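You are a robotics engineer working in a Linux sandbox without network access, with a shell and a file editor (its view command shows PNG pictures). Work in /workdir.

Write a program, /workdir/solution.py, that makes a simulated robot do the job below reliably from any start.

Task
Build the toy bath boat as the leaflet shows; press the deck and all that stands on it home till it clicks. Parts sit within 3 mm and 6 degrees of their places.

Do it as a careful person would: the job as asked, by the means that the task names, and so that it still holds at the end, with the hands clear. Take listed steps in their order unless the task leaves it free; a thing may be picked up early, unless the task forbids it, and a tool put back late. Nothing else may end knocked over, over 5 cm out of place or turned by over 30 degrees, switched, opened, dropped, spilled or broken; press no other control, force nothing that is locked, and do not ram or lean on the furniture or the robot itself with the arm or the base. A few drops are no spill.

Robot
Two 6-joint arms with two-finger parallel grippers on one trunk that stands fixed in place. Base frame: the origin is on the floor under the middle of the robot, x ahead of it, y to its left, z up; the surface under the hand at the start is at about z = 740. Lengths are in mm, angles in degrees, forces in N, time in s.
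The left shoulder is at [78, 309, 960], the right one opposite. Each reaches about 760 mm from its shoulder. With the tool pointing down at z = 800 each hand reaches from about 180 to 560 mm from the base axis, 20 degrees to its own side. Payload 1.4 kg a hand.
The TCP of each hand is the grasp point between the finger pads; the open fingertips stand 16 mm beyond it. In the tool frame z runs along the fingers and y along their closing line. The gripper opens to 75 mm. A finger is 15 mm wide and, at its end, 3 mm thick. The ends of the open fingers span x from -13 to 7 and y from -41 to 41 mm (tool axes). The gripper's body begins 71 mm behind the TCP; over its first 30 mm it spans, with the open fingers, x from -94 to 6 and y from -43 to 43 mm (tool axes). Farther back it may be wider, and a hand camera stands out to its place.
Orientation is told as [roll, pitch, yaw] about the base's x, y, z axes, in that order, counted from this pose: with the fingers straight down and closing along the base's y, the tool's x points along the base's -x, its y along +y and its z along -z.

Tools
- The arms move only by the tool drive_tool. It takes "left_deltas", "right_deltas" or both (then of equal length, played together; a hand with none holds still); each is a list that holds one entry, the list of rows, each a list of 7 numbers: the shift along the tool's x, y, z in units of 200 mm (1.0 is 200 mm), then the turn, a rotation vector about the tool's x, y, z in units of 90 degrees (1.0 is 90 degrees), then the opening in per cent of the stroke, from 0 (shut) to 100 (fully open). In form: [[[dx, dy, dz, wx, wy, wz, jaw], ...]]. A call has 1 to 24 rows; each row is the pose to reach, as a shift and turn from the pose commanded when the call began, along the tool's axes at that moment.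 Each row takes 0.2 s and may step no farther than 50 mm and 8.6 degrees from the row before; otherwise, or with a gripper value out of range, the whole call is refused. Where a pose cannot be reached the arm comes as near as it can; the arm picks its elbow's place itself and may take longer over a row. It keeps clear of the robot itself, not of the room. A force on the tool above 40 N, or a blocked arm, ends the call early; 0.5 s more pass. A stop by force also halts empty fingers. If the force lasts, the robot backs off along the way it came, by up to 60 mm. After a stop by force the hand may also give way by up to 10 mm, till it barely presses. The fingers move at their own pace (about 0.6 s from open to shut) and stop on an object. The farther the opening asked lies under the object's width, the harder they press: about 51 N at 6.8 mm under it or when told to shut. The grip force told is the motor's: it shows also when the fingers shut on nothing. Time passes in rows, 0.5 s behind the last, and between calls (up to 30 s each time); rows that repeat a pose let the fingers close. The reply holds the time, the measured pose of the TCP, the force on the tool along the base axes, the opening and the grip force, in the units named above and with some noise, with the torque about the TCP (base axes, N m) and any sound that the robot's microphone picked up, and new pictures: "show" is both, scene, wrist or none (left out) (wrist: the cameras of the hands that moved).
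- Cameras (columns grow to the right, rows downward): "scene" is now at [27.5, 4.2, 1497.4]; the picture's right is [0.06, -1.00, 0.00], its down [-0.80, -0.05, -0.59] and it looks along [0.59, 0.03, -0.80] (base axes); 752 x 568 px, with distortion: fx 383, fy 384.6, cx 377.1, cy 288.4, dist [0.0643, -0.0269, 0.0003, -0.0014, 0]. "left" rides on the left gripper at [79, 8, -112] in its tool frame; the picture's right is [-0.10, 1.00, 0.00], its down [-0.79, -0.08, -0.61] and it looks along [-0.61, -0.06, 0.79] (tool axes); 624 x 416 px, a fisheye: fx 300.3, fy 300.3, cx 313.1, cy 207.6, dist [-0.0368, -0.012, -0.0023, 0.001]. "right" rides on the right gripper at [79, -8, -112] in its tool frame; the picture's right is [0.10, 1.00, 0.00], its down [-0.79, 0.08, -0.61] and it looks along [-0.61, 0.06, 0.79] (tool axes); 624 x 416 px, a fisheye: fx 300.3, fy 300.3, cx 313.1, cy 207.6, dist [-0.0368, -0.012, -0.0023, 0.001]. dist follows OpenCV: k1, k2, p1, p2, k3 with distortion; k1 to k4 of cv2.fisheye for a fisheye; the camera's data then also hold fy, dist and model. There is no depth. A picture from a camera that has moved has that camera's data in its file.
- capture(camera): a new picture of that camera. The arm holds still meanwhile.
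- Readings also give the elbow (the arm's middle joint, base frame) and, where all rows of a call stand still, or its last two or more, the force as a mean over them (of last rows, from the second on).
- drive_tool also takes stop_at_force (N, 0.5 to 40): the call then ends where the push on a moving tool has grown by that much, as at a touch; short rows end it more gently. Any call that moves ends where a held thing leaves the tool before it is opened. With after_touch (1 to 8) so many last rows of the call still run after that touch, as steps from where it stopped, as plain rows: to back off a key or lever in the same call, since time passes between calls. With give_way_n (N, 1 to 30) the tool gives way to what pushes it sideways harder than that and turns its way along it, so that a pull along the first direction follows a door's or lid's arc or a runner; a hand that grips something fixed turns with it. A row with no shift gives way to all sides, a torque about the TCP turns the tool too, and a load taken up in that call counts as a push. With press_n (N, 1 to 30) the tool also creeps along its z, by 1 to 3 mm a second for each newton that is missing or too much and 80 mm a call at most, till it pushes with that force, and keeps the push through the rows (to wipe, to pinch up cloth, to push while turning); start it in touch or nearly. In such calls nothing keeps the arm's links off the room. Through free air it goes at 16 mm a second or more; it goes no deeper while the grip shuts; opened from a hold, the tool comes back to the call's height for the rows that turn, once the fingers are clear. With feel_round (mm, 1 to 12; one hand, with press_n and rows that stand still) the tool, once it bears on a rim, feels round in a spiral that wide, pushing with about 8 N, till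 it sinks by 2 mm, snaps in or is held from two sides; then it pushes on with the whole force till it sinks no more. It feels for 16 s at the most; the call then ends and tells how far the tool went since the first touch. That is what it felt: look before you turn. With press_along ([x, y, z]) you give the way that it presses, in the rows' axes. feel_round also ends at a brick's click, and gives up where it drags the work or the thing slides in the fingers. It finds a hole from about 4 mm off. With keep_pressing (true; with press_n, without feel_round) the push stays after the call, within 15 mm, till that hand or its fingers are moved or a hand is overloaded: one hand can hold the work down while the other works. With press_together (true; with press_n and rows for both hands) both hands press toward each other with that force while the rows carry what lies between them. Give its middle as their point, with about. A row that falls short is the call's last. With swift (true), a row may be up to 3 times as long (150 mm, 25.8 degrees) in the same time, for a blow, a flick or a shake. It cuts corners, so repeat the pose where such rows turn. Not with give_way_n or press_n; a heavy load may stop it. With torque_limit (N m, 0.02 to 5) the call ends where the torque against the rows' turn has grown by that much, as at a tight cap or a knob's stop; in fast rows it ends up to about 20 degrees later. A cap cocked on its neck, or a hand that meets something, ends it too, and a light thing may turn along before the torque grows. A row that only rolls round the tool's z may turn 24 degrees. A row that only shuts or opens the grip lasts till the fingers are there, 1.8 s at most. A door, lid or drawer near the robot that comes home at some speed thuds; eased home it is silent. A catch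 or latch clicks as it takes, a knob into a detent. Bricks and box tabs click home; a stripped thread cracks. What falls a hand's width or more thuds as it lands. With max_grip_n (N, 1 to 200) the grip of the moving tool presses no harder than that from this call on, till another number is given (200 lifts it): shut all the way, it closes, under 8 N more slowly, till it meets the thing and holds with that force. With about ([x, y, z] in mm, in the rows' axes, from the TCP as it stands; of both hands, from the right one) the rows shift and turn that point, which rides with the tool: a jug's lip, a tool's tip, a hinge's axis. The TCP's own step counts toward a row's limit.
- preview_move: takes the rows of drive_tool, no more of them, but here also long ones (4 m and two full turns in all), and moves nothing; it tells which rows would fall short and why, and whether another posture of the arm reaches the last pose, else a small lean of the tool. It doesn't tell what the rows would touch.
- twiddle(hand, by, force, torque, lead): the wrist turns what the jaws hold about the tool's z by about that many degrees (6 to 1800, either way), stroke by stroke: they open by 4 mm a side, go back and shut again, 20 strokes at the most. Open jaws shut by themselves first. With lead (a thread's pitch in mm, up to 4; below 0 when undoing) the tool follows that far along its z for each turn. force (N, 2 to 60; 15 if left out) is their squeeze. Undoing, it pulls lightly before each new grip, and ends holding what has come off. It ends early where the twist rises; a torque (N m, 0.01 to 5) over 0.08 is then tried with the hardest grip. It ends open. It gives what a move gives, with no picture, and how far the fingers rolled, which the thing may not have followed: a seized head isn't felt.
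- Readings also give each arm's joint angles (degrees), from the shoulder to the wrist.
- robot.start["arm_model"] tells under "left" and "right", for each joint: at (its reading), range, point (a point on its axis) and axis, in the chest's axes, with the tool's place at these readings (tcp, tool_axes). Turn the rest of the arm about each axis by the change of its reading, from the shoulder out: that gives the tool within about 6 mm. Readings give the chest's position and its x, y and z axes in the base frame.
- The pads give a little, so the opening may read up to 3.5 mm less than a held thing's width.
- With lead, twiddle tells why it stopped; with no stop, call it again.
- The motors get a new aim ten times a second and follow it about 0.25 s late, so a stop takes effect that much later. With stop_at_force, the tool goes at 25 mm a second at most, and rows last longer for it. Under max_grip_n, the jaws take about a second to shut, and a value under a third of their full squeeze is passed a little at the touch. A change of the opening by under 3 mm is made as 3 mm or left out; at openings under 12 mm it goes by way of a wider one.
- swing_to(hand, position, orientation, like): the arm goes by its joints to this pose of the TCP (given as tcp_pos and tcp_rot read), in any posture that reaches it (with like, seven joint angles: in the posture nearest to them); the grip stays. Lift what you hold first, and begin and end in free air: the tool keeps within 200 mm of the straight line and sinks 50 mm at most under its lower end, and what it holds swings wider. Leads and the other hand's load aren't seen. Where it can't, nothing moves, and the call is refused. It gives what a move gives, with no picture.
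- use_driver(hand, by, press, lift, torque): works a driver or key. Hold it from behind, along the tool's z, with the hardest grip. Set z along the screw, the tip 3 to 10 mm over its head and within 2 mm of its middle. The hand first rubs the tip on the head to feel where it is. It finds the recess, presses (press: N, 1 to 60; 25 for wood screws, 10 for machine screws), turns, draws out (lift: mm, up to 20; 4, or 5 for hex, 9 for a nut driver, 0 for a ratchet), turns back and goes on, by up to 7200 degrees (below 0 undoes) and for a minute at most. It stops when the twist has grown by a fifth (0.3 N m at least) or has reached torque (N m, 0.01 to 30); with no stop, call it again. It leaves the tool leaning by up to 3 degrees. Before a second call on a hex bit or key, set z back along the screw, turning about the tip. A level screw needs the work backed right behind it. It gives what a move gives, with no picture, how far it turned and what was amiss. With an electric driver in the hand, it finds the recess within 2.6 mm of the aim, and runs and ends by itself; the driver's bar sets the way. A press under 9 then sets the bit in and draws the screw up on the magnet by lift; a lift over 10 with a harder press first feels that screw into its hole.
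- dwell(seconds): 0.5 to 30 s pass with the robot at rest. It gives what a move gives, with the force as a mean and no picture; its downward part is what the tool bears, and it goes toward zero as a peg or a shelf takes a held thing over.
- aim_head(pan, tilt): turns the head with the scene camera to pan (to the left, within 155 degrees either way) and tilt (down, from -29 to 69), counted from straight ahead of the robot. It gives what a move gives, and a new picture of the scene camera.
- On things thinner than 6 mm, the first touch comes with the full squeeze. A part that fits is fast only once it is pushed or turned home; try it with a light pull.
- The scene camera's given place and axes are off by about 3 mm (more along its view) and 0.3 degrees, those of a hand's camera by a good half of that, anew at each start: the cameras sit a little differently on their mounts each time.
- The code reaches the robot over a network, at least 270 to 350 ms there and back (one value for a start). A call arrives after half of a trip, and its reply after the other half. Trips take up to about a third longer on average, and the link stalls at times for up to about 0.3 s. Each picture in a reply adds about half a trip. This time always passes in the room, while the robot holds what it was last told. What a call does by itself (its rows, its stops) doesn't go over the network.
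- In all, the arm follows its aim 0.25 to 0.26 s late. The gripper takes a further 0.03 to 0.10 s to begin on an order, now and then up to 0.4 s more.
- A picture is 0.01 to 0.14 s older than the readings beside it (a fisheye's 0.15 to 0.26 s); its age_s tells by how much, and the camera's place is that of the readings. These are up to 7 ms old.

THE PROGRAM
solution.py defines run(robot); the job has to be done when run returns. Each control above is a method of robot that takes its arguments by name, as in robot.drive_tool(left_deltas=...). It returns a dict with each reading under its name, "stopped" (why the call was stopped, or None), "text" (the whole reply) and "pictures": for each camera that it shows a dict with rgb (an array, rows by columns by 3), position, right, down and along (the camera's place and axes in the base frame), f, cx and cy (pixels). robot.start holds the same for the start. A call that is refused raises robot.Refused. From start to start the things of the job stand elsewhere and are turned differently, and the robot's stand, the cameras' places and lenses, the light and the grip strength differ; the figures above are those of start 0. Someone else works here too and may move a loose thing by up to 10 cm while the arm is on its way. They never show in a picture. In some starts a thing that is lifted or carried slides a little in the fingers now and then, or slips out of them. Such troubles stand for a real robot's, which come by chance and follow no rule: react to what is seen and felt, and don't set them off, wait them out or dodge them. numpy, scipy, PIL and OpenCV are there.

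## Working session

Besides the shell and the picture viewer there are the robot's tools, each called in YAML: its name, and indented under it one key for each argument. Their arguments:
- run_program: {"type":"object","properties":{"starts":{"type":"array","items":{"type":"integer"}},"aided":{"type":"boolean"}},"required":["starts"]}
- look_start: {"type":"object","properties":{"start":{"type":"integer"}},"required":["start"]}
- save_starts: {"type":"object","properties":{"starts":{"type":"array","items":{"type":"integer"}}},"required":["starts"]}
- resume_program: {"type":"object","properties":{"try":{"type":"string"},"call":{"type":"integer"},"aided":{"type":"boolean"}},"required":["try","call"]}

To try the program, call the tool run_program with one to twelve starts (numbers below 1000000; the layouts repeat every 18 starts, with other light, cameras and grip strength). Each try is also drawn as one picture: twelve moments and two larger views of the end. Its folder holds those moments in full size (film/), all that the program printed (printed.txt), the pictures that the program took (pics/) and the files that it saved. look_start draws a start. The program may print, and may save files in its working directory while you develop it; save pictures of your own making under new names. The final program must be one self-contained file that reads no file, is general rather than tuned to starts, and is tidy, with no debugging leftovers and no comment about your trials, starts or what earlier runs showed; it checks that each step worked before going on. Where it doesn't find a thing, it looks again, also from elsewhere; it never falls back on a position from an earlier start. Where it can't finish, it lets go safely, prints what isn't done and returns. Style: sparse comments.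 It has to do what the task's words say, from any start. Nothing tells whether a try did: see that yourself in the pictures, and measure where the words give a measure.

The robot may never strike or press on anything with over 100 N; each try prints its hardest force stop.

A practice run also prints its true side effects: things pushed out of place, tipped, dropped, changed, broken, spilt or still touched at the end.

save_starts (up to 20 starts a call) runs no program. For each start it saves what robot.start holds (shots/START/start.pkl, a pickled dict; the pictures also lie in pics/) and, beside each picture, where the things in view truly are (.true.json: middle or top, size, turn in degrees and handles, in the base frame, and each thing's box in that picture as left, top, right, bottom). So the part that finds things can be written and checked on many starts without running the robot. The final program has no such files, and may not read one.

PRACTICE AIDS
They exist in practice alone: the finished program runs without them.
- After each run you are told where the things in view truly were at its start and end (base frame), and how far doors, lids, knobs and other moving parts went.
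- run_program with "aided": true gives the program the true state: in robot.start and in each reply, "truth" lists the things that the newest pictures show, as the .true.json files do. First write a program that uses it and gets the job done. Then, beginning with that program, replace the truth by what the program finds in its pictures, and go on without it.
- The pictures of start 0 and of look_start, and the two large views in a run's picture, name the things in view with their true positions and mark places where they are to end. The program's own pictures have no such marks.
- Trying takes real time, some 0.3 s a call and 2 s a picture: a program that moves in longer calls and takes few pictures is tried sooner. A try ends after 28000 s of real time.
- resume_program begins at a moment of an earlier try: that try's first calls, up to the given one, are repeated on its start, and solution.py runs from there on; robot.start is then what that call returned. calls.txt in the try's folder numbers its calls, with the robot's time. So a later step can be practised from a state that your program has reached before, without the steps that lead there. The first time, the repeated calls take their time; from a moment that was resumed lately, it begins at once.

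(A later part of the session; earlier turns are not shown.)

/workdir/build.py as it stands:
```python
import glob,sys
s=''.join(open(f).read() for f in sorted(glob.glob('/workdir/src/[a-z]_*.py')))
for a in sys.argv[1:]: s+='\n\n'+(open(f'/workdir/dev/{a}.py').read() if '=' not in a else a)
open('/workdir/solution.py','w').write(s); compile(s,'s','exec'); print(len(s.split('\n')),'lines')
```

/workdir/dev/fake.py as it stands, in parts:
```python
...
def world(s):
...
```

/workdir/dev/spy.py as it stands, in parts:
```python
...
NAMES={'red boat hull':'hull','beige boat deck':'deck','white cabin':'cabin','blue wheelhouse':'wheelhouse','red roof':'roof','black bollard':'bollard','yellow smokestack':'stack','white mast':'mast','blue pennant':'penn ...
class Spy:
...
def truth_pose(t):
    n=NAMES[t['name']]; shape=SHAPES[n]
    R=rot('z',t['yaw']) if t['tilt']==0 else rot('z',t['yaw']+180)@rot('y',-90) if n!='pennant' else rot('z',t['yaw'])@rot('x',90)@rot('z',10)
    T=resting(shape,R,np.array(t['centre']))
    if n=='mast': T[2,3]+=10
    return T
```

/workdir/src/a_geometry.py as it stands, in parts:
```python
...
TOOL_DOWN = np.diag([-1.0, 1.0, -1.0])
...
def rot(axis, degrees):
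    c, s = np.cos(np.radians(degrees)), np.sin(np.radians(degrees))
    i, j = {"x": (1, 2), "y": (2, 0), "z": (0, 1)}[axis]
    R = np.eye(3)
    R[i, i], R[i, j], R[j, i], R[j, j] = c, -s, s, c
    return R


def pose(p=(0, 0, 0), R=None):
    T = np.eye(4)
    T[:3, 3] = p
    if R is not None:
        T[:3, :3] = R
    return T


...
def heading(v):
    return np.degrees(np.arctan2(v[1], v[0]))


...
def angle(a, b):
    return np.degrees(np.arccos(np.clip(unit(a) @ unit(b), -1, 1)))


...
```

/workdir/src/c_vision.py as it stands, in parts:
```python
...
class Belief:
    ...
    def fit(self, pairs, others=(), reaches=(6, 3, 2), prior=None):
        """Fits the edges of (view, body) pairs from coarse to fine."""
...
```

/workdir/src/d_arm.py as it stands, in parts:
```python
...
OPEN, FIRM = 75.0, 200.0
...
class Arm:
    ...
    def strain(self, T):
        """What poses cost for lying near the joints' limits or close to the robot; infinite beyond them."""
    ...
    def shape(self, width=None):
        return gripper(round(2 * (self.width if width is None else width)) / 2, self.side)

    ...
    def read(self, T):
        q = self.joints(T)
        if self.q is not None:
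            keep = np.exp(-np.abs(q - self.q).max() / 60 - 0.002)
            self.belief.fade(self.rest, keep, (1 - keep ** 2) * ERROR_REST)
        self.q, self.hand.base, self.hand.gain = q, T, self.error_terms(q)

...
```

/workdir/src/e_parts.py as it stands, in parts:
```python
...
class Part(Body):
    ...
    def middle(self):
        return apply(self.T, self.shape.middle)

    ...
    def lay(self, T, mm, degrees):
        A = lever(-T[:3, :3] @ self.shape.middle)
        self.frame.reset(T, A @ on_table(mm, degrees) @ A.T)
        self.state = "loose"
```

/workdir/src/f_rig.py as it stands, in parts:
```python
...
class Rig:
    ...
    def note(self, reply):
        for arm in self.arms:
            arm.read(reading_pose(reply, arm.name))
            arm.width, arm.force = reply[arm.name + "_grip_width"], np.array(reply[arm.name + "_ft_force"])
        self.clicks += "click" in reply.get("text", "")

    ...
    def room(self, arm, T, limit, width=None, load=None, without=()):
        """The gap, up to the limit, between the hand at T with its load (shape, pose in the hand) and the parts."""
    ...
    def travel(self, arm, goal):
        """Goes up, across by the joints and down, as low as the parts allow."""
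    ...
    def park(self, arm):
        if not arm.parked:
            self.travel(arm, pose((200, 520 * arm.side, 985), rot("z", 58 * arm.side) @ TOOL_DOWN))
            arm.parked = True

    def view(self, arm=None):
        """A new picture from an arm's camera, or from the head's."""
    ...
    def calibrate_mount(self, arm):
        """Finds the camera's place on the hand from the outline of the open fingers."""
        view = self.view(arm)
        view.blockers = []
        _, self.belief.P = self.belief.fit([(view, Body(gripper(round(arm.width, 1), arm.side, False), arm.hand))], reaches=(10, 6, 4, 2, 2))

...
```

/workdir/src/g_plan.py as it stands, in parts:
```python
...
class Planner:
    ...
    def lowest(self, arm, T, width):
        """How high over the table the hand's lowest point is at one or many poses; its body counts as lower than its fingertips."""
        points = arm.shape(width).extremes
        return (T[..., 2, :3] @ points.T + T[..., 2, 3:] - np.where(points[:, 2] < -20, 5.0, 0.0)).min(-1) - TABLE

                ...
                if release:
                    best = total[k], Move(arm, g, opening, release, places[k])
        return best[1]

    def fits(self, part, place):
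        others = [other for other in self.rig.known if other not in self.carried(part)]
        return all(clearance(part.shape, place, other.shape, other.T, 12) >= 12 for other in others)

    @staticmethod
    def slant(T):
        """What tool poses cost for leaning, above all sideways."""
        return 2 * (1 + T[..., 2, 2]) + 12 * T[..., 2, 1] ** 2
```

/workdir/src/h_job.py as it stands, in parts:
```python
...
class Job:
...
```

```bash
cd /workdir && cat dev/spy.py dev/exp1.py dev/fake.py dev/ov.py dev/lib.py dev/truth.py dev/draw.py
```

```text
# development harness
import pickle,os,time
np.set_printoptions(precision=1,suppress=True,linewidth=190)
NAMES={'red boat hull':'hull','beige boat deck':'deck','white cabin':'cabin','blue wheelhouse':'wheelhouse','red roof':'roof','black bollard':'bollard','yellow smokestack':'stack','white mast':'mast','blue pennant':'pennant','orange life ring':'ring','green beacon':'beacon','steel ballast block':'ballast','green paddle axle':'axle'}
class Spy:
    def __init__(s,robot): s.r=robot; s.start=robot.start; s.Refused=robot.Refused; s.n=0; s.truth=[]; s.pic=None; s.t=0
    def __getattr__(s,k):
        def f(**kw):
            r=getattr(s.r,k)(**kw); s.n+=1; s.t=r.get('time_s',s.t)
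            if r.get('pictures'): s.pic=list(r['pictures'].values())[0]; s.truth=r.get('truth',[])
            ex=[l for l in r.get('text','').split('\n') if l and not l.startswith(('time_s','left_','right_','chest','head','left joints','right joints')) and k!='capture']
            if ex or r.get('stopped'): print(f'   !! call {s.n}',r.get('stopped'),ex)
            return r
        return f
def spy_overlay(view,rgb,outlines,sc=2):
    im=cv2.resize(rgb,None,fx=sc,fy=sc,interpolation=cv2.INTER_CUBIC)
    for o in outlines:
        for p,w,er,tr in zip((view.project(o.place())+.5)*sc-.5,o.weight,o.errors(),o.trust):
            cv2.circle(im,tuple(np.round(p*16).astype(int)),13,(0,255,0) if w>0.3*tr and abs(er)<0.8 else (255,255,0) if w>0.3*tr else (255,0,255),-1,cv2.LINE_AA,4)
    return im[::-1,::-1] if view.lens.fisheye else im
def spy_wrap(cls,name,after=None,before=None):
    f=getattr(cls,name)
    def g(self,*a,**k):
        if before: before(self,*a,**k)
        r=f(self,*a,**k)
        if after: after(self,r,*a,**k)
        return r
    setattr(cls,name,g)
def spy_look(rig,view,arm=None,*a,**k):
    s=rig.robot; os.makedirs('ov',exist_ok=True)
    cv2.imwrite(f'ov/{s.n:04d}.jpg',spy_overlay(view,s.pic['rgb'],getattr(view,'outlines',[]))[:,:,::-1],[1,88])
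    txt=''
    if arm and arm.load:
        p=arm.load; txt=f' held {gap(p.frame.T,inv(p.grasp.T))*[1,1,1,57,57,57]} sd{np.sqrt(np.diag(p.frame.cov()))*[1,1,1,57,57,57]}'
        t=[t for t in s.truth if NAMES.get(t['name'])==p.kind]
        if t: t=min(t,key=lambda t:np.linalg.norm(t['centre']-p.middle)); txt+=f" true-est {t['centre']-p.middle} tilt {t['tilt']}"
    print(f'  look {s.n} {arm.name if arm else "scene"}',' '.join(f'{p.kind[:4]}{"*" if p.state=="held" else ""}={p.support:.1f}' for p in rig.known if p.support is not None and (p.support<.6 or p.state=='held' or p.kind=='hull')),txt)
spy_wrap(Rig,'look',spy_look)
spy_wrap(Rig,'settle',lambda rig,r,*a,**k:print(f'  settle {rig.robot.n} miss {r:.1f}'))
def spy_state(job,arm):
    p=arm.load; name=getattr(job,'_name',None)
    return f"F{arm.force} lead{gap(arm.aim,arm.hand.base)[:3]} "+(f"at{gap(inv(job.seat(name))@p.T@inv(job._alike),np.eye(4))*[1,1,1,57,57,57]}" if name and p else '')
spy_wrap(Job,'lower',lambda job,r,arm,*a,**k:print(f'  lower {job.rig.robot.n} left {r:.1f}',spy_state(job,arm)))
spy_wrap(Job,'press',lambda job,r,arm,f,*a,**k:print(f'  press {job.rig.robot.n} {f}',spy_state(job,arm)))
def spy_pick(job,part,move):
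    job._name=None; T=part.T@move.grasp.T
    print(f'PICK {part.kind} call {job.rig.robot.n} t={job.rig.robot.t} {move.arm.name} at{part.middle} z-axis{T[:3,2]} q{move.arm.joints(T)} pad{move.grasp.pad} open {move.opening} -> {move.goal[:3,3]} q{move.arm.joints(move.goal@move.grasp.T)}')
spy_wrap(Job,'pick',lambda job,r,part,move:print(f'  width {move.arm.width}'),spy_pick)
def spy_fit(job,name,part,move): job._name=name; job._alike=inv(job.seat(name))@move.goal; print('FIT',name)
def spy_fitted(job,r,name,part,move):
    tr=job.rig.robot.truth; h=[t for t in tr if t['name']=='red boat hull']; t=[t for t in tr if NAMES.get(t['name'])==part.kind]
    if h and t:
        t=min(t,key=lambda t:np.linalg.norm(t['centre']-part.middle))
        print(f"  DONE {name} true-est {t['centre']-part.middle} z {t['foot_top_z']} tilt {t['tilt']} yaw {t['yaw']} hull {h[0]['centre']} {h[0]['yaw']} est {job.rig.hull.middle}")
spy_wrap(Job,'fit',spy_fitted,spy_fit)
def truth_pose(t):
    n=NAMES[t['name']]; shape=SHAPES[n]
    R=rot('z',t['yaw']) if t['tilt']==0 else rot('z',t['yaw']+180)@rot('y',-90) if n!='pennant' else rot('z',t['yaw'])@rot('x',90)@rot('z',10)
    T=resting(shape,R,np.array(t['centre']))
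    if n=='mast': T[2,3]+=10
    return T
def run(robot):
    spy=Spy(robot); job=Job(spy); rig=job.rig
    for arm in rig.arms: rig.calibrate_mount(arm); print(arm.mount.T[:3,3]-arm.mount.base[:3,3])
    for arm in rig.arms: rig.park(arm)
    spy.aim_head(pan=0,tilt=56); rig.view()
    for t in spy.truth:
        if t['name'] in NAMES: next(p for p in rig.parts if p.kind==NAMES[t['name']] and p.state=='lost').lay(truth_pose(t),1.5,2)
    rig.look()
    for arm in rig.arms:
        rig.look(arm); rig.travel(arm,pose((330,250*arm.side,930),TOOL_DOWN)); rig.look(arm); rig.park(arm)
    job.moor()
    for name in STEPS:
        if name=='pennant': break
        try: job.do(name)
        except Setback as e: print('SETBACK',e); break
import sys; sys.path.insert(0,'/workdir'); import pickle,json,time
from solution import *
class R: pass
def world(s):
    r=R(); r.start=pickle.load(open(f'/workdir/shots/{s}/start.pkl','rb')); r.Refused=Exception
    job=Job(Spy(r)); T={}
    for c in ('scene','left','right'):
        tr=json.load(open(f'/workdir/shots/{s}/pics/000_{c}.true.json'))['things']
        for t in tr: T[(t['name'],tuple(t['centre']))]=t
    for t in T.values():
        if t['name'] in NAMES: next(p for p in job.rig.parts if p.kind==NAMES[t['name']] and p.state=='lost').lay(truth_pose(t),1.5,2)
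    return job
if __name__=='__main__':
  for s in map(int,sys.argv[1:]):
    job=world(s); rig=job.rig; print('== start',s,[p.kind for p in rig.parts if p.state=='lost'])
    def pick(part,move):
        if move is None: raise Setback('none for '+part.kind)
        spy_pick(job,part,move)
    job.pick=pick; job.put=lambda part,move:part.lay(move.goal,1,1)
    def fit(name,part,move): part.frame.reset(inv(job.fitted[STEPS[name].on].T)@move.goal,SEATED,job.fitted[STEPS[name].on].frame); part.state='fitted'; job.fitted[name]=part; print('   fit',name,move.release)
    job.fit=fit; t=time.time(); job.moor()
    for name in STEPS:
        try: job.do(name)
        except Setback as e: print('SETBACK',e); break
    print(time.time()-t)
import sys,cv2,numpy as np,glob
from views import sheet
run=glob.glob('/workdir/runs/'+sys.argv[1]+'*')[0]; box=eval(sys.argv[2]); it=[]
for n in sys.argv[3:]:
    im=cv2.imread(f'{run}/ov/{int(n):04d}.jpg')[:,:,::-1]
    it.append((im[box[1]:box[3],box[0]:box[2]] if box else im,n))
sheet(it,max(1,min(len(it),1900//it[0][0].shape[1])))
import glob,pickle,os
for _f in sorted(glob.glob('/workdir/src/[a-z]_*.py')):
    exec(compile(open(_f).read(),_f,'exec'))
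np.set_printoptions(precision=2,suppress=True,linewidth=170)
from models import *
from views import shots
def rpyR(rpy): return Rotation.from_euler('xyz',rpy,degrees=True).as_matrix()@TOOL_DOWN
def tcp(r,h): return pose(r[h+'_tcp_pos'],rpyR(r[h+'_tcp_rot']))
def truth_poses(t,shape):
    """candidate poses"""
    n=NAMES[t['name']]; c=np.array(t['centre'])
    if t['tilt']==0: Rs=[rot('z',t['yaw'])]
    else: Rs=[rot('z',t['yaw']+180)@rot('y',-90)] if n!='pennant' else [rot('z',t['yaw'])@M for M in (rot('x',90)@rot('z',10),rot('x',-90)@rot('z',-10))]
    out=[]
    for R in Rs:
        p=c-R@shape.middle
        if n!='mast': p[2]=TABLE-(shape.corners@R.T)[:,2].min()
        out.append(pose(p,R))
    return out
def crude_gripper(w):
    S=[(box(-94,6,-50,50,-130,-68),'finger')]
    for s in (-1,1):
        S.append((np.r_[box(-8,5,s*w/2-s,s*(w/2+6),17,17)[:4],box(-85,12,s*w/2-s,s*(w/2+26),-71,-71)[:4]],'finger'))
    return Shape(S,10)
def localize(v,hand,bodies,reach=30):
    ol=[o for o in (Outline(v,b,bodies) for b in bodies) if len(o.points)>=8]
    use=[]
    for o in ol:
        sh,sc=o.search(reach,2.0)
        if sc>0.45:
            o.found=v.project(o.place())+sh; o.weight=np.full(len(o.points),min(1,20/len(o.points))); use.append(o)
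    for sc in (20,10,5): adjust(use,[hand],sc)
    return fit([(v,o.body) for o in ol],[hand],bodies,(6,4,2))
from lib import *
from views import sheet,crop
def overlay(view,rgb,outlines,box=None,sc=3,pad=14,size=None,extra=()):
    uvs=[view.project(o.place()) for o in outlines]
    if box is None:
        a=np.concatenate(uvs+[np.zeros((0,2))]); 
        if not len(a): a=np.array([[250,100],[380,220]])
        lo,hi=a.min(0)-pad,a.max(0)+pad
    else: lo,hi=np.array(box[:2],float),np.array(box[2:],float)
    if size is not None:
        size=np.array([size,size] if np.isscalar(size) else size); sc=(size/(hi-lo)).min(); m=(lo+hi)/2; lo,hi=m-size/sc/2,m+size/sc/2
    s=-1 if view.lens.fisheye else 1; o0=hi if s<0 else lo
    A=np.array([[s/sc,0,o0[0]],[0,s/sc,o0[1]]])
    im=cv2.warpAffine(rgb,A,tuple(np.round((hi-lo)*sc).astype(int)),flags=cv2.INTER_CUBIC|cv2.WARP_INVERSE_MAP)
    for o,uv in zip(outlines,uvs):
        e=o.errors()
        for p,w,er,tr in zip((uv-o0)*sc*s,o.weight,e,o.trust):
            col=(0,255,0) if w>0.3*tr and abs(er)<0.8 else (255,255,0) if w>0.3*tr else (255,0,255)
            cv2.circle(im,tuple(np.round(p*16).astype(int)),16,col,-1,cv2.LINE_AA,4)
    for X in extra:
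        cv2.drawMarker(im,tuple(np.round((view.project(np.array(X,float))-o0)*sc*s).astype(int)),(0,255,255),cv2.MARKER_CROSS,10,1)
    return im
def plot(series,xr,yr,size=(260,200),grid=(.5,.2)):
    im=np.full((size[1],size[0],3),60,np.uint8); f=lambda x,y:(int((x-xr[0])/(xr[1]-xr[0])*size[0]),int((yr[1]-y)/(yr[1]-yr[0])*size[1]))
    for k in range(-50,50):
        cv2.line(im,f(k*grid[0],yr[0]),f(k*grid[0],yr[1]),(150,)*3 if k==0 else (85,)*3); cv2.line(im,f(xr[0],k*grid[1]),f(xr[1],k*grid[1]),(150,)*3 if k==0 else (85,)*3)
    for (x,y,line),c in zip(series,[(0,255,0),(255,120,0),(0,200,255),(255,0,255)]):
        P=[f(a,b) for a,b in zip(x,y)]
        for p in P: cv2.circle(im,p,2,c,-1)
        if line: cv2.polylines(im,[np.array(P)],False,c)
    im[0]=0; im[:,0]=0
    return im
```

View /workdir/start0/pics/000_scene.png

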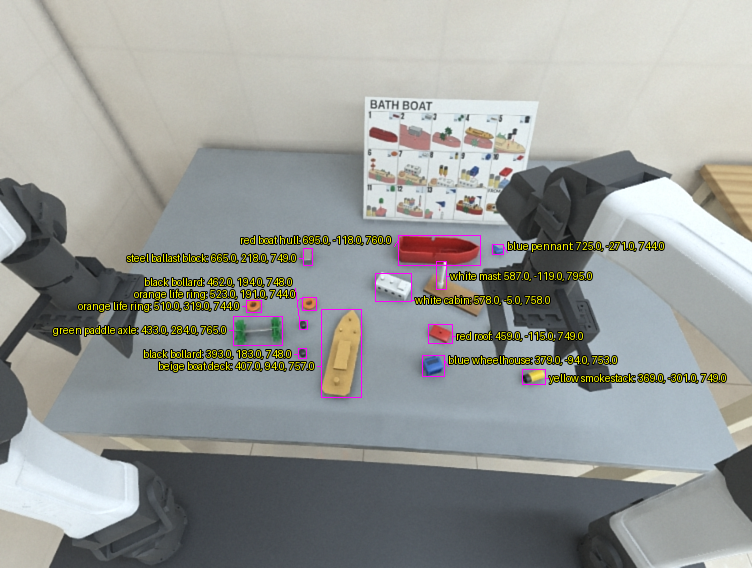

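```bash
cd /workdir && ls runs runs/010_start10 runs/010_start10/ov | head -150; cat dev/views.py; cat shots/0/pics/000_scene.true.json | head -c 1500
```

```text
runs:
002_start3
003_start6
004_start10
004_start16
005_start1
006_start1
007_start1
008_start1
009_start10
010_start10

runs/010_start10:
calls.txt
film
film.png
ov
pics
printed.txt
solution.py

runs/010_start10/ov:
0008.jpg
0009.jpg
0011.jpg
0013.jpg
0015.jpg
0019.jpg
0022.jpg
0028.jpg
0032.jpg
0043.jpg
0046.jpg
0049.jpg
0056.jpg
0059.jpg
0069.jpg
0074.jpg
0077.jpg
0083.jpg
0086.jpg
0090.jpg
0106.jpg
0108.jpg
0111.jpg
0123.jpg
0126.jpg
0136.jpg
0139.jpg
0142.jpg
0148.jpg
0152.jpg
0155.jpg
0178.jpg
0180.jpg
0183.jpg
0189.jpg
0193.jpg
0196.jpg
0210.jpg
0213.jpg
0215.jpg
0222.jpg
0226.jpg
0229.jpg
0251.jpg
0253.jpg
0257.jpg
0264.jpg
0267.jpg
0277.jpg
0279.jpg
0282.jpg
0288.jpg
0292.jpg
0295.jpg
0313.jpg
0315.jpg
0318.jpg
0324.jpg
0327.jpg
0330.jpg
0358.jpg
0360.jpg
0363.jpg
0369.jpg
0372.jpg
0376.jpg
0399.jpg
0403.jpg
0406.jpg
0411.jpg
0415.jpg
0419.jpg
0437.jpg
0439.jpg
0442.jpg
0451.jpg
0455.jpg
0464.jpg
0466.jpg
0469.jpg
0475.jpg
0478.jpg
0482.jpg
0503.jpg
0505.jpg
0508.jpg
0515.jpg
0518.jpg
0529.jpg
0531.jpg
0534.jpg
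0540.jpg
0543.jpg
0546.jpg
0567.jpg
0569.jpg
0572.jpg
0580.jpg
0584.jpg
0594.jpg
0597.jpg
0600.jpg
0606.jpg
0609.jpg
0612.jpg
0639.jpg
0642.jpg
0645.jpg
0651.jpg
0655.jpg
0658.jpg
0682.jpg
0685.jpg
0687.jpg
0692.jpg
0696.jpg
0699.jpg
0722.jpg
0724.jpg
from kin import *
from PIL import Image, ImageDraw
def shots(run):
    out=[]
    for i,(tag,r,cmd) in enumerate(pickle.load(open(f'/workdir/runs/{run}/log.pkl','rb'))):
        for c,p in r.get('pictures',{}).items():
            out.append(dict(i=i,tag=tag,cam=c,pic=p,r=r,run=run))
    return out
def sheet(items,cols,out='/tmp/a.png'):
    w=max(i.shape[1] for i,_ in items); h=max(i.shape[0] for i,_ in items)
    M=Image.new('RGB',(w*min(cols,len(items)),h*((len(items)+cols-1)//cols)))
    for k,(im,t) in enumerate(items):
        im=Image.fromarray(np.ascontiguousarray(im)); ImageDraw.Draw(im).text((2,2),t,fill=(255,255,0)); M.paste(im,(w*(k%cols),h*(k//cols)))
    M.save(out)
def crop(rgb,uv,half,sc):
    hx,hy=(half,half) if np.isscalar(half) else half
    A=np.array([[-1/sc,0,uv[0]+hx],[0,-1/sc,uv[1]+hy]])
    return cv2.warpAffine(rgb,A,(int(2*hx*sc),int(2*hy*sc)),flags=cv2.INTER_CUBIC|cv2.WARP_INVERSE_MAP)
def find(s,name,col=None):
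    c=Cam(s['pic']); best=None
    for t in s['r'].get('truth',[]):
        if t['name']==name:
            uv=c.proj(t['centre']); d=np.linalg.norm(uv-[312,120])
            if best is None or d<best[0]: best=(d,uv,t)
    return best
{"time_s": 0.0, "things": [{"name": "red boat hull", "centre": [695.0, -118.0, 760.0], "size": [205.0, 58.0, 40.0], "yaw": -90.0, "tilt": 0, "foot_top_z": [740.0, 780.0], "box": [398, 235, 480, 265]}, {"name": "steel ballast block", "centre": [665.0, 218.0, 749.0], "size": [40.0, 22.0, 18.0], "yaw": 8.0, "tilt": 0, "foot_top_z": [740.0, 758.0], "box": [303, 248, 312, 265]}, {"name": "green paddle axle", "centre": [433.0, 284.0, 765.0], "size": [50.0, 90.0, 50.0], "yaw": -171.0, "tilt": 0, "foot_top_z": [740.0, 790.0], "box": [233, 316, 282, 345]}, {"name": "orange life ring", "centre": [523.0, 191.0, 744.0], "size": [32.0, 32.0, 9.0], "yaw": 127.0, "tilt": 0, "foot_top_z": [740.0, 749.0], "box": [302, 297, 316, 310]}, {"name": "orange life ring", "centre": [510.0, 319.0, 744.0], "size": [32.0, 32.0, 9.0], "yaw": 38.0, "tilt": 0, "foot_top_z": [740.0, 749.0], "box": [246, 300, 261, 312]}, {"name": "beige boat deck", "centre": [407.0, 94.0, 757.0], "size": [205.0, 58.0, 34.0], "yaw": -5.0, "tilt": 0, "foot_top_z": [740.0, 774.0], "box": [321, 309, 361, 397]}, {"name": "black bollard", "centre": [393.0, 183.0, 748.0], "size": [15.0, 15.0, 16.0], "yaw": 130.0, "tilt": 0, "foot_top_z": [740.0, 756.0], "box": [298, 348, 306, 358]}, {"name": "black bollard", "centre": [462.0, 194.0, 748.0], "size": [15.0, 15.0, 16.0], "yaw": 57.0, "tilt": 0, "foot_top_z": [740.0, 756.0], "box": [299, 320, 307, 329]}, {"name": "white cabin", "centre": [578.0, -5.0, 758.0], "size": [80.0, 40.0, 36.0],
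```

```bash
cd /workdir
python - <<'E'
import re
p='/workdir/src/g_plan.py'; s=open(p).read()
s=s.replace('''    @staticmethod
    def slant(T):''','''    def lookouts(self, point, radius=0.0):
        """Poses from which a hand's camera has a point close before it, the best first."""
        options = []
        for arm in self.rig.arms:
            for swing in (0, -40, 40):
                for lean in (-15, 0, 15, 30, 45):
                    R = rot("z", heading(point - arm.foot) + swing) @ rot("y", -lean) @ TOOL_DOWN
                    for back in (0, 45, 90, 150):
                        T = pose(point - R[:, 2] * (70 + 0.7 * radius + back), R)
                        cost = arm.strain(T) + abs(swing) / 60 + abs(lean - 10) / 40 + back / 40 + 1.5 * arm.parked
                        if np.isfinite(cost) and self.lowest(arm, T, OPEN) > 35:
                            options.append((cost, arm, T))
        options.sort(key=lambda option: option[0])
        return ((arm, T) for _, arm, T in options if self.rig.room(arm, T, 20, OPEN) >= 20)

    @staticmethod
    def slant(T):''')
open(p,'w').write(s)
p='/workdir/src/f_rig.py'; s=open(p).read()
s=s.replace('self.clicks += "click" in reply.get("text", "")','self.clicks += any(word in reply.get("text", "") for word in ("snap", "click"))')
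open(p,'w').write(s)
E
cat > dev/exp2.py <<'E'
def run(robot):
    spy=Spy(robot); job=Job(spy); rig=job.rig; out=[]
    def rec(tag,view,arm):
        out.append(dict(tag=tag,pic=spy.pic,truth=spy.truth,eye=view.frame.world(),arm=arm and arm.name,hands=[(a.hand.T,a.width,a.side) for a in rig.arms],
                        parts=[(p.kind,p.T,p.support) for p in rig.known],read=[a.hand.base for a in rig.arms]))
    def sync():
        for t in spy.truth:
            if t['name'] in NAMES:
                k=NAMES[t['name']]; c=[p for p in rig.known if p.kind==k]
                if any(np.linalg.norm(p.middle-t['centre'])<12 for p in c): continue
                free=[p for p in rig.parts if p.kind==k and p.state=='lost']
                p=free[0] if free else min(c,key=lambda p:np.linalg.norm(p.middle-t['centre']))
                if not free: print('MOVED',k)
                p.lay(truth_pose(t),1.0,1.5)
    def look(tag,arm=None):
        v=rig.view(arm); sync(); rig.look(arm,v); rec(tag,v,arm)
    for arm in rig.arms: rig.calibrate_mount(arm)
    for arm in rig.arms: rig.park(arm)
    spy.aim_head(pan=0,tilt=56); look('scene')
    for arm in rig.arms:
        look('park',arm); rig.travel(arm,pose((330,250*arm.side,930),TOOL_DOWN)); look('cal',arm); rig.park(arm)
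    for part in sorted(rig.known,key=lambda p:p.middle[1]):
        opts=job.planner.lookouts(part.middle,part.shape.radius); arm,T=next(opts); todo=[(arm,T)]
        if part.kind in('pennant','cabin'): todo+=[o for o in opts if o[0] is arm and angle(o[1][:3,2],T[:3,2])>28][:1]
        for arm,T in todo:
            for o in rig.arms:
                if o is not arm: rig.park(o)
            rig.travel(arm,T); look(part.kind,arm)
    pickle.dump(out,open('views.pkl','wb'))
E
sed -i 's/^spy_wrap(Rig,.look.,spy_look)/QUIET=False\nspy_wrap(Rig,"look",spy_look)/; s/^    txt=..$/    txt=""\n    if QUIET: return/' dev/spy.py
python build.py spy exp2 QUIET=True
```

```text
1429 lines
```

run_program:
  starts: [0,1,2,3,4,5,6,7,8]
  aided: true

```text
start 0: the program ran to its end; ended at 100 s after 48 calls; force stops 0; side effects: none; picture: runs/011_start0/film.png
truly, at the start (base frame, mm): red boat hull middle [695.0, -118.0, 760.0], turned -90.0 degrees; steel ballast block middle [665.0, 218.0, 749.0], turned 8.0 degrees; green paddle axle middle [433.0, 284.0, 765.0], turned -171.0 degrees; orange life ring middle [523.0, 191.0, 744.0], turned 127.0 degrees; orange life ring middle [510.0, 319.0, 744.0], turned 38.0 degrees; beige boat deck middle [407.0, 94.0, 757.0], turned -5.0 degrees; black bollard middle [393.0, 183.0, 748.0], turned 130.0 degrees; black bollard middle [462.0, 194.0, 748.0], turned 57.0 degrees; white cabin middle [578.0, -5.0, 758.0], turned -112.0 degrees; blue wheelhouse middle [379.0, -94.0, 753.0], turned 20.0 degrees; red roof middle [459.0, -115.0, 749.0], turned -25.0 degrees; green beacon middle [479.0, -236.0, 749.0], turned -42.0 degrees; white mast middle [587.0, -119.0, 795.0], turned -118.0 degrees; blue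 pennant middle [725.0, -271.0, 744.0], turned -158.0 degrees; yellow smokestack middle [369.0, -301.0, 749.0], turned 113.0 degrees; yellow smokestack middle [569.0, -411.0, 749.0], turned 60.0 degrees
truly, at the end (base frame, mm): red boat hull middle [695.0, -118.0, 760.0], turned -90.0 degrees; steel ballast block middle [665.0, 218.0, 749.0], turned 8.0 degrees; green paddle axle middle [433.0, 284.0, 765.0], turned -171.0 degrees; orange life ring middle [523.0, 191.0, 744.0], turned 127.0 degrees; orange life ring middle [510.0, 319.0, 744.0], turned 38.0 degrees; beige boat deck middle [407.0, 94.0, 757.0], turned -5.0 degrees; black bollard middle [393.0, 183.0, 748.0], turned 130.0 degrees; black bollard middle [462.0, 194.0, 748.0], turned 57.0 degrees; white cabin middle [578.0, -5.0, 758.0], turned -112.0 degrees; blue wheelhouse middle [379.0, -94.0, 753.0], turned 20.0 degrees; red roof middle [459.0, -115.0, 749.0], turned -25.0 degrees; green beacon middle [479.0, -236.0, 749.0], turned -42.0 degrees; white mast middle [587.0, -119.0, 795.0], turned -118.0 degrees; blue pennant middle [725.0, -271.0, 744.0], turned -158.0 degrees; yellow smokestack middle [369.0, -301.0, 749.0], turned 113.0 degrees; yellow smokestack middle [569.0, -411.0, 749.0], turned 60.0 degrees

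start 1: the program ran to its end; ended at 101 s after 50 calls; force stops 0; side effects: none; picture: runs/011_start1/film.png
truly, at the start (base frame, mm): red boat hull middle [486.0, -91.0, 760.0], turned 161.0 degrees; steel ballast block middle [687.0, 366.0, 749.0], turned 53.0 degrees; green paddle axle middle [660.0, 251.0, 765.0], turned 125.0 degrees; orange life ring middle [469.0, 201.0, 744.0], turned -143.0 degrees; orange life ring middle [629.0, -4.0, 744.0], turned 171.0 degrees; beige boat deck middle [716.0, 26.0, 757.0], turned 103.0 degrees; black bollard middle [461.0, 269.0, 748.0], turned 23.0 degrees; black bollard middle [570.0, 92.0, 748.0], turned -86.0 degrees; white cabin middle [699.0, -150.0, 758.0], turned 160.0 degrees; blue wheelhouse middle [416.0, -308.0, 753.0], turned -113.0 degrees; red roof middle [485.0, -331.0, 749.0], turned -110.0 degrees; green beacon middle [429.0, -391.0, 749.0], turned 4.0 degrees; white mast middle [634.0, -293.0, 795.0], turned -71.0 degrees; blue pennant middle [367.0, -397.0, 744.0], turned 69.0 degrees; yellow smokestack middle [547.0, 37.0, 749.0], turned -41.0 degrees; yellow smokestack middle [552.0, -356.0, 749.0], turned 71.0 degrees
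truly, at the end (base frame, mm): red boat hull middle [486.0, -91.0, 760.0], turned 161.0 degrees; steel ballast block middle [687.0, 366.0, 749.0], turned 53.0 degrees; green paddle axle middle [660.0, 251.0, 765.0], turned 125.0 degrees; orange life ring middle [469.0, 201.0, 744.0], turned -143.0 degrees; orange life ring middle [629.0, -4.0, 744.0], turned 171.0 degrees; beige boat deck middle [716.0, 26.0, 757.0], turned 103.0 degrees; black bollard middle [461.0, 269.0, 748.0], turned 23.0 degrees; black bollard middle [570.0, 92.0, 748.0], turned -86.0 degrees; white cabin middle [699.0, -150.0, 758.0], turned 160.0 degrees; blue wheelhouse middle [416.0, -308.0, 753.0], turned -113.0 degrees; red roof middle [485.0, -331.0, 749.0], turned -110.0 degrees; green beacon middle [429.0, -391.0, 749.0], turned 4.0 degrees; white mast middle [634.0, -293.0, 795.0], turned -71.0 degrees; blue pennant middle [367.0, -397.0, 744.0], turned 69.0 degrees; yellow smokestack middle [547.0, 37.0, 749.0], turned -41.0 degrees; yellow smokestack middle [552.0, -356.0, 749.0], turned 71.0 degrees

start 2: the program ran to its end; ended at 106 s after 50 calls; force stops 0; side effects: none; picture: runs/011_start2/film.png
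truly, at the start (base frame, mm): red boat hull middle [363.0, 205.0, 760.0], turned -178.0 degrees; steel ballast block middle [477.0, 332.0, 749.0], turned 56.0 degrees; green paddle axle middle [455.0, 533.0, 765.0], turned -8.0 degrees; orange life ring middle [651.0, 315.0, 744.0], turned -92.0 degrees; orange life ring middle [449.0, 625.0, 744.0], turned 142.0 degrees; beige boat deck middle [569.0, 248.0, 757.0], turned -91.0 degrees; black bollard middle [502.0, 393.0, 748.0], turned -59.0 degrees; black bollard middle [421.0, 310.0, 748.0], turned 154.0 degrees; white cabin middle [440.0, 107.0, 758.0], turned 12.0 degrees; blue wheelhouse middle [720.0, 255.0, 753.0], turned 35.0 degrees; red roof middle [643.0, 223.0, 749.0], turned -20.0 degrees; green beacon middle [358.0, -56.0, 749.0], turned -49.0 degrees; white mast middle [546.0, 5.0, 795.0], turned -103.0 degrees; blue pennant middle [631.0, -41.0, 744.0], turned -145.0 degrees; yellow smokestack middle [335.0, 124.0, 749.0], turned -103.0 degrees; yellow smokestack middle [447.0, -35.0, 749.0], turned 158.0 degrees
truly, at the end (base frame, mm): red boat hull middle [363.0, 205.0, 760.0], turned -178.0 degrees; steel ballast block middle [439.0, 407.0, 749.0], turned 66.0 degrees; green paddle axle middle [455.0, 533.0, 765.0], turned -8.0 degrees; orange life ring middle [651.0, 315.0, 744.0], turned -92.0 degrees; orange life ring middle [449.0, 625.0, 744.0], turned 142.0 degrees; beige boat deck middle [569.0, 248.0, 757.0], turned -91.0 degrees; black bollard middle [502.0, 393.0, 748.0], turned -59.0 degrees; black bollard middle [421.0, 310.0, 748.0], turned 154.0 degrees; white cabin middle [440.0, 107.0, 758.0], turned 12.0 degrees; blue wheelhouse middle [720.0, 255.0, 753.0], turned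 35.0 degrees; red roof middle [643.0, 223.0, 749.0], turned -20.0 degrees; green beacon middle [358.0, -56.0, 749.0], turned -49.0 degrees; white mast middle [546.0, 5.0, 795.0], turned -103.0 degrees; blue pennant middle [631.0, -41.0, 744.0], turned -145.0 degrees; yellow smokestack middle [335.0, 124.0, 749.0], turned -103.0 degrees; yellow smokestack middle [447.0, -35.0, 749.0], turned 158.0 degrees
MOVED ballast

start 3: the program ran to its end; ended at 113 s after 52 calls; force stops 0; side effects: none; picture: runs/011_start3/film.png
truly, at the start (base frame, mm): red boat hull middle [353.0, 207.0, 760.0], turned -160.0 degrees; steel ballast block middle [507.0, 556.0, 749.0], turned 69.0 degrees; green paddle axle middle [508.0, 414.0, 765.0], turned -129.0 degrees; orange life ring middle [680.0, 62.0, 744.0], turned 81.0 degrees; orange life ring middle [425.0, 493.0, 744.0], turned 93.0 degrees; beige boat deck middle [515.0, 73.0, 757.0], turned -96.0 degrees; black bollard middle [566.0, 228.0, 748.0], turned 45.0 degrees; black bollard middle [439.0, 308.0, 748.0], turned 149.0 degrees; white cabin middle [405.0, -8.0, 758.0], turned -80.0 degrees; blue wheelhouse middle [503.0, -111.0, 753.0], turned 85.0 degrees; red roof middle [624.0, 195.0, 749.0], turned 91.0 degrees; green beacon middle [581.0, -264.0, 749.0], turned -166.0 degrees; white mast middle [608.0, -76.0, 795.0], turned -81.0 degrees; blue pennant middle [470.0, -245.0, 744.0], turned -74.0 degrees; yellow smokestack middle [758.0, 71.0, 749.0], turned 42.0 degrees; yellow smokestack middle [425.0, -124.0, 749.0], turned 16.0 degrees
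truly, at the end (base frame, mm): red boat hull middle [353.0, 207.0, 760.0], turned -160.0 degrees; steel ballast block middle [507.0, 556.0, 749.0], turned 69.0 degrees; green paddle axle middle [508.0, 414.0, 765.0], turned -129.0 degrees; orange life ring middle [680.0, 62.0, 744.0], turned 81.0 degrees; orange life ring middle [425.0, 493.0, 744.0], turned 93.0 degrees; beige boat deck middle [515.0, 73.0, 757.0], turned -96.0 degrees; black bollard middle [566.0, 228.0, 748.0], turned 45.0 degrees; black bollard middle [439.0, 308.0, 748.0], turned 149.0 degrees; white cabin middle [405.0, -8.0, 758.0], turned -80.0 degrees; blue wheelhouse middle [503.0, -111.0, 753.0], turned 85.0 degrees; red roof middle [624.0, 195.0, 749.0], turned 91.0 degrees; green beacon middle [581.0, -264.0, 749.0], turned -166.0 degrees; white mast middle [608.0, -76.0, 795.0], turned -81.0 degrees; blue pennant middle [470.0, -245.0, 744.0], turned -74.0 degrees; yellow smokestack middle [758.0, 71.0, 749.0], turned 42.0 degrees; yellow smokestack middle [425.0, -124.0, 749.0], turned 16.0 degrees

start 4: the program crashed; ended at 69 s after 31 calls; force stops 0; side effects: none; picture: runs/011_start4/film.png
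truly, at the start (base frame, mm): red boat hull middle [549.0, 84.0, 760.0], turned -91.0 degrees; steel ballast block middle [415.0, 5.0, 749.0], turned 28.0 degrees; green paddle axle middle [426.0, 514.0, 765.0], turned -62.0 degrees; orange life ring middle [341.0, 194.0, 744.0], turned -147.0 degrees; orange life ring middle [372.0, 330.0, 744.0], turned -131.0 degrees; beige boat deck middle [722.0, 280.0, 757.0], turned -21.0 degrees; black bollard middle [454.0, 146.0, 748.0], turned -129.0 degrees; black bollard middle [673.0, 161.0, 748.0], turned -158.0 degrees; white cabin middle [307.0, -13.0, 758.0], turned 28.0 degrees; blue wheelhouse middle [688.0, 21.0, 753.0], turned 3.0 degrees; red roof middle [390.0, -135.0, 749.0], turned 121.0 degrees; green beacon middle [593.0, -222.0, 749.0], turned 105.0 degrees; white mast middle [577.0, -86.0, 795.0], turned -53.0 degrees; blue pennant middle [675.0, -179.0, 744.0], turned 25.0 degrees; yellow smokestack middle [568.0, -282.0, 749.0], turned -56.0 degrees; yellow smokestack middle [381.0, -308.0, 749.0], turned -165.0 degrees
truly, at the end (base frame, mm): red boat hull middle [549.0, 84.0, 760.0], turned -91.0 degrees; steel ballast block middle [415.0, 5.0, 749.0], turned 28.0 degrees; green paddle axle middle [426.0, 514.0, 765.0], turned -62.0 degrees; orange life ring middle [341.0, 194.0, 744.0], turned -147.0 degrees; orange life ring middle [372.0, 330.0, 744.0], turned -131.0 degrees; beige boat deck middle [722.0, 280.0, 757.0], turned -21.0 degrees; black bollard middle [454.0, 146.0, 748.0], turned -129.0 degrees; black bollard middle [673.0, 161.0, 748.0], turned -158.0 degrees; white cabin middle [307.0, -13.0, 758.0], turned 28.0 degrees; blue wheelhouse middle [688.0, 21.0, 753.0], turned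 3.0 degrees; red roof middle [390.0, -135.0, 749.0], turned 121.0 degrees; green beacon middle [593.0, -222.0, 749.0], turned 105.0 degrees; white mast middle [577.0, -86.0, 795.0], turned -53.0 degrees; blue pennant middle [675.0, -179.0, 744.0], turned 25.0 degrees; yellow smokestack middle [568.0, -282.0, 749.0], turned -56.0 degrees; yellow smokestack middle [381.0, -308.0, 749.0], turned -165.0 degrees
   !! call 31 None ["right hand out of reach, approached as far as the arm can: row 9 (row 9: the arm would meet the robot's body; short by 4.0 mm and 4.0 degrees)"]
Traceback (most recent call last):
  File "solution.py", line 1425, in run
    rig.travel(arm,T); look(part.kind,arm)
    ~~~~~~~~~~^^^^^^^
  File "solution.py", line 989, in travel
    self.drive(arm, [self.aim_for(arm, T) for T in max(routes, key=lambda route: route[0])[1]], 48, 7.4)
    ~~~~~~~~~~^^^^^^^^^^^^^^^^^^^^^^^^^^^^^^^^^^^^^^^^^^^^^^^^^^^^^^^^^^^^^^^^^^^^^^^^^^^^^^^^^^^^^^^^^^
  File "solution.py", line 931, in drive
    raise Setback(f"the {arm.name} arm stopped: {reply['stopped'] or 'out of reach'}")
<run_path>.Setback: the right arm stopped: out of reach

start 5: the program ran to its end; ended at 113 s after 53 calls; force stops 0; side effects: none; picture: runs/011_start5/film.png
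truly, at the start (base frame, mm): red boat hull middle [675.0, -60.0, 760.0], turned -48.0 degrees; steel ballast block middle [509.0, -48.0, 749.0], turned -10.0 degrees; green paddle axle middle [378.0, 288.0, 765.0], turned 15.0 degrees; orange life ring middle [525.0, 152.0, 744.0], turned -10.0 degrees; orange life ring middle [554.0, 225.0, 744.0], turned 102.0 degrees; beige boat deck middle [412.0, -9.0, 757.0], turned -93.0 degrees; black bollard middle [468.0, 159.0, 748.0], turned -146.0 degrees; black bollard middle [563.0, 67.0, 748.0], turned 133.0 degrees; white cabin middle [426.0, -235.0, 758.0], turned -151.0 degrees; blue wheelhouse middle [445.0, -397.0, 753.0], turned -69.0 degrees; red roof middle [496.0, -110.0, 749.0], turned -68.0 degrees; green beacon middle [534.0, -253.0, 749.0], turned 53.0 degrees; white mast middle [688.0, -269.0, 795.0], turned -101.0 degrees; blue pennant middle [528.0, -434.0, 744.0], turned -10.0 degrees; yellow smokestack middle [613.0, -195.0, 749.0], turned -40.0 degrees; yellow smokestack middle [523.0, -338.0, 749.0], turned 86.0 degrees
truly, at the end (base frame, mm): red boat hull middle [675.0, -60.0, 760.0], turned -48.0 degrees; steel ballast block middle [509.0, -48.0, 749.0], turned -10.0 degrees; green paddle axle middle [378.0, 288.0, 765.0], turned 15.0 degrees; orange life ring middle [525.0, 152.0, 744.0], turned -10.0 degrees; orange life ring middle [554.0, 225.0, 744.0], turned 102.0 degrees; beige boat deck middle [412.0, -9.0, 757.0], turned -93.0 degrees; black bollard middle [468.0, 159.0, 748.0], turned -146.0 degrees; black bollard middle [563.0, 67.0, 748.0], turned 133.0 degrees; white cabin middle [426.0, -235.0, 758.0], turned -151.0 degrees; blue wheelhouse middle [445.0, -397.0, 753.0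], turned -69.0 degrees; red roof middle [496.0, -110.0, 749.0], turned -68.0 degrees; green beacon middle [534.0, -253.0, 749.0], turned 53.0 degrees; white mast middle [688.0, -269.0, 795.0], turned -101.0 degrees; blue pennant middle [528.0, -434.0, 744.0], turned -10.0 degrees; yellow smokestack middle [613.0, -195.0, 749.0], turned -40.0 degrees; yellow smokestack middle [523.0, -338.0, 749.0], turned 86.0 degrees

start 6: the program ran to its end; ended at 113 s after 52 calls; force stops 0; side effects: none; picture: runs/011_start6/film.png
truly, at the start (base frame, mm): red boat hull middle [314.0, -145.0, 760.0], turned 87.0 degrees; steel ballast block middle [563.0, 158.0, 749.0], turned -163.0 degrees; green paddle axle middle [609.0, 321.0, 765.0], turned 77.0 degrees; orange life ring middle [458.0, 78.0, 744.0], turned -24.0 degrees; orange life ring middle [657.0, -8.0, 744.0], turned -71.0 degrees; beige boat deck middle [564.0, -57.0, 757.0], turned -104.0 degrees; black bollard middle [323.0, 321.0, 748.0], turned 122.0 degrees; black bollard middle [430.0, -29.0, 748.0], turned 21.0 degrees; white cabin middle [301.0, -375.0, 758.0], turned -93.0 degrees; blue wheelhouse middle [658.0, -133.0, 753.0], turned 73.0 degrees; red roof middle [381.0, -41.0, 749.0], turned 4.0 degrees; green beacon middle [275.0, -292.0, 749.0], turned 157.0 degrees; white mast middle [621.0, -234.0, 795.0], turned -81.0 degrees; blue pennant middle [499.0, -334.0, 744.0], turned 160.0 degrees; yellow smokestack middle [393.0, -271.0, 749.0], turned 45.0 degrees; yellow smokestack middle [628.0, -400.0, 749.0], turned 21.0 degrees
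truly, at the end (base frame, mm): red boat hull middle [314.0, -145.0, 760.0], turned 87.0 degrees; steel ballast block middle [563.0, 158.0, 749.0], turned -163.0 degrees; green paddle axle middle [609.0, 321.0, 765.0], turned 77.0 degrees; orange life ring middle [458.0, 78.0, 744.0], turned -24.0 degrees; orange life ring middle [657.0, -8.0, 744.0], turned -71.0 degrees; beige boat deck middle [564.0, -57.0, 757.0], turned -104.0 degrees; black bollard middle [323.0, 321.0, 748.0], turned 122.0 degrees; black bollard middle [430.0, -29.0, 748.0], turned 21.0 degrees; white cabin middle [301.0, -375.0, 758.0], turned -93.0 degrees; blue wheelhouse middle [658.0, -133.0, 753.0], turned 73.0 degrees; red roof middle [381.0, -41.0, 749.0], turned 4.0 degrees; green beacon middle [275.0, -292.0, 749.0], turned 157.0 degrees; white mast middle [621.0, -234.0, 795.0], turned -81.0 degrees; blue pennant middle [499.0, -334.0, 744.0], turned 160.0 degrees; yellow smokestack middle [393.0, -271.0, 749.0], turned 45.0 degrees; yellow smokestack middle [628.0, -400.0, 749.0], turned 21.0 degrees

start 7: the program ran to its end; ended at 94 s after 50 calls; force stops 0; side effects: none; picture: runs/011_start7/film.png
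truly, at the start (base frame, mm): red boat hull middle [520.0, -193.0, 760.0], turned -1.0 degrees; steel ballast block middle [296.0, 35.0, 749.0], turned -89.0 degrees; green paddle axle middle [289.0, 329.0, 765.0], turned -7.0 degrees; orange life ring middle [598.0, 59.0, 744.0], turned -140.0 degrees; orange life ring middle [400.0, -24.0, 744.0], turned -145.0 degrees; beige boat deck middle [566.0, -51.0, 757.0], turned -161.0 degrees; black bollard middle [402.0, 85.0, 748.0], turned 17.0 degrees; black bollard middle [534.0, 76.0, 748.0], turned 84.0 degrees; white cabin middle [331.0, -243.0, 758.0], turned -32.0 degrees; blue wheelhouse middle [330.0, -43.0, 753.0], turned 87.0 degrees; red roof middle [316.0, -408.0, 749.0], turned -117.0 degrees; green beacon middle [440.0, -528.0, 749.0], turned -44.0 degrees; white mast middle [594.0, -312.0, 795.0], turned -93.0 degrees; blue pennant middle [526.0, -370.0, 744.0], turned 173.0 degrees; yellow smokestack middle [350.0, -484.0, 749.0], turned -55.0 degrees; yellow smokestack middle [437.0, -279.0, 749.0], turned 99.0 degrees
truly, at the end (base frame, mm): red boat hull middle [520.0, -193.0, 760.0], turned -1.0 degrees; steel ballast block middle [296.0, 35.0, 749.0], turned -89.0 degrees; green paddle axle middle [289.0, 329.0, 765.0], turned -7.0 degrees; orange life ring middle [598.0, 59.0, 744.0], turned -140.0 degrees; orange life ring middle [400.0, -24.0, 744.0], turned -145.0 degrees; beige boat deck middle [566.0, -51.0, 757.0], turned -161.0 degrees; black bollard middle [402.0, 85.0, 748.0], turned 17.0 degrees; black bollard middle [534.0, 76.0, 748.0], turned 84.0 degrees; white cabin middle [331.0, -243.0, 758.0], turned -32.0 degrees; blue wheelhouse middle [330.0, -43.0, 753.0], turned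 87.0 degrees; red roof middle [316.0, -408.0, 749.0], turned -117.0 degrees; green beacon middle [440.0, -528.0, 749.0], turned -44.0 degrees; white mast middle [594.0, -312.0, 795.0], turned -93.0 degrees; blue pennant middle [526.0, -370.0, 744.0], turned 173.0 degrees; yellow smokestack middle [350.0, -484.0, 749.0], turned -55.0 degrees; yellow smokestack middle [437.0, -279.0, 749.0], turned 99.0 degrees

start 8: the program ran to its end; ended at 118 s after 54 calls; force stops 0; side effects: none; picture: runs/011_start8/film.png
truly, at the start (base frame, mm): red boat hull middle [500.0, 33.0, 760.0], turned -84.0 degrees; steel ballast block middle [410.0, 165.0, 749.0], turned 172.0 degrees; green paddle axle middle [658.0, 335.0, 765.0], turned 50.0 degrees; orange life ring middle [435.0, 266.0, 744.0], turned -90.0 degrees; orange life ring middle [360.0, 347.0, 744.0], turned -139.0 degrees; beige boat deck middle [597.0, 132.0, 757.0], turned -91.0 degrees; black bollard middle [560.0, 398.0, 748.0], turned -120.0 degrees; black bollard middle [477.0, 324.0, 748.0], turned -108.0 degrees; white cabin middle [376.0, 13.0, 758.0], turned 159.0 degrees; blue wheelhouse middle [444.0, -163.0, 753.0], turned 89.0 degrees; red roof middle [419.0, -93.0, 749.0], turned -16.0 degrees; green beacon middle [660.0, 55.0, 749.0], turned -35.0 degrees; white mast middle [657.0, -84.0, 795.0], turned -123.0 degrees; blue pennant middle [288.0, -213.0, 744.0], turned 6.0 degrees; yellow smokestack middle [471.0, -263.0, 749.0], turned 126.0 degrees; yellow smokestack middle [493.0, -349.0, 749.0], turned 148.0 degrees
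truly, at the end (base frame, mm): red boat hull middle [500.0, 33.0, 760.0], turned -84.0 degrees; steel ballast block middle [410.0, 165.0, 749.0], turned 172.0 degrees; green paddle axle middle [658.0, 335.0, 765.0], turned 50.0 degrees; orange life ring middle [435.0, 266.0, 744.0], turned -90.0 degrees; orange life ring middle [360.0, 347.0, 744.0], turned -139.0 degrees; beige boat deck middle [597.0, 132.0, 757.0], turned -91.0 degrees; black bollard middle [560.0, 398.0, 748.0], turned -120.0 degrees; black bollard middle [477.0, 324.0, 748.0], turned -108.0 degrees; white cabin middle [376.0, 13.0, 758.0], turned 159.0 degrees; blue wheelhouse middle [444.0, -163.0, 753.0], turned 89.0 degrees; red roof middle [419.0, -93.0, 749.0], turned -16.0 degrees; green beacon middle [660.0, 55.0, 749.0], turned -35.0 degrees; white mast middle [657.0, -84.0, 795.0], turned -123.0 degrees; blue pennant middle [288.0, -213.0, 744.0], turned 6.0 degrees; yellow smokestack middle [471.0, -263.0, 749.0], turned 126.0 degrees; yellow smokestack middle [493.0, -349.0, 749.0], turned 148.0 degrees
```

```bash
cd /workdir && tail -4 runs/011_start4/calls.txt | cut -c1-1800; ls runs/011_start4 runs/011_start4/film
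```

```text
28 62.0 s capture
29 65.4 s drive_tool
30 65.7 s capture
31 68.8 s drive_tool
runs/011_start4:
calls.txt
film
film.png
ov
pics
printed.txt
solution.py

runs/011_start4/film:
00_0s.png
01_7s.png
02_14s.png
03_17s.png
04_23s.png
05_29s.png
06_35s.png
07_40s.png
08_49s.png
09_62s.png
10_69s.png
11_69s.png
```

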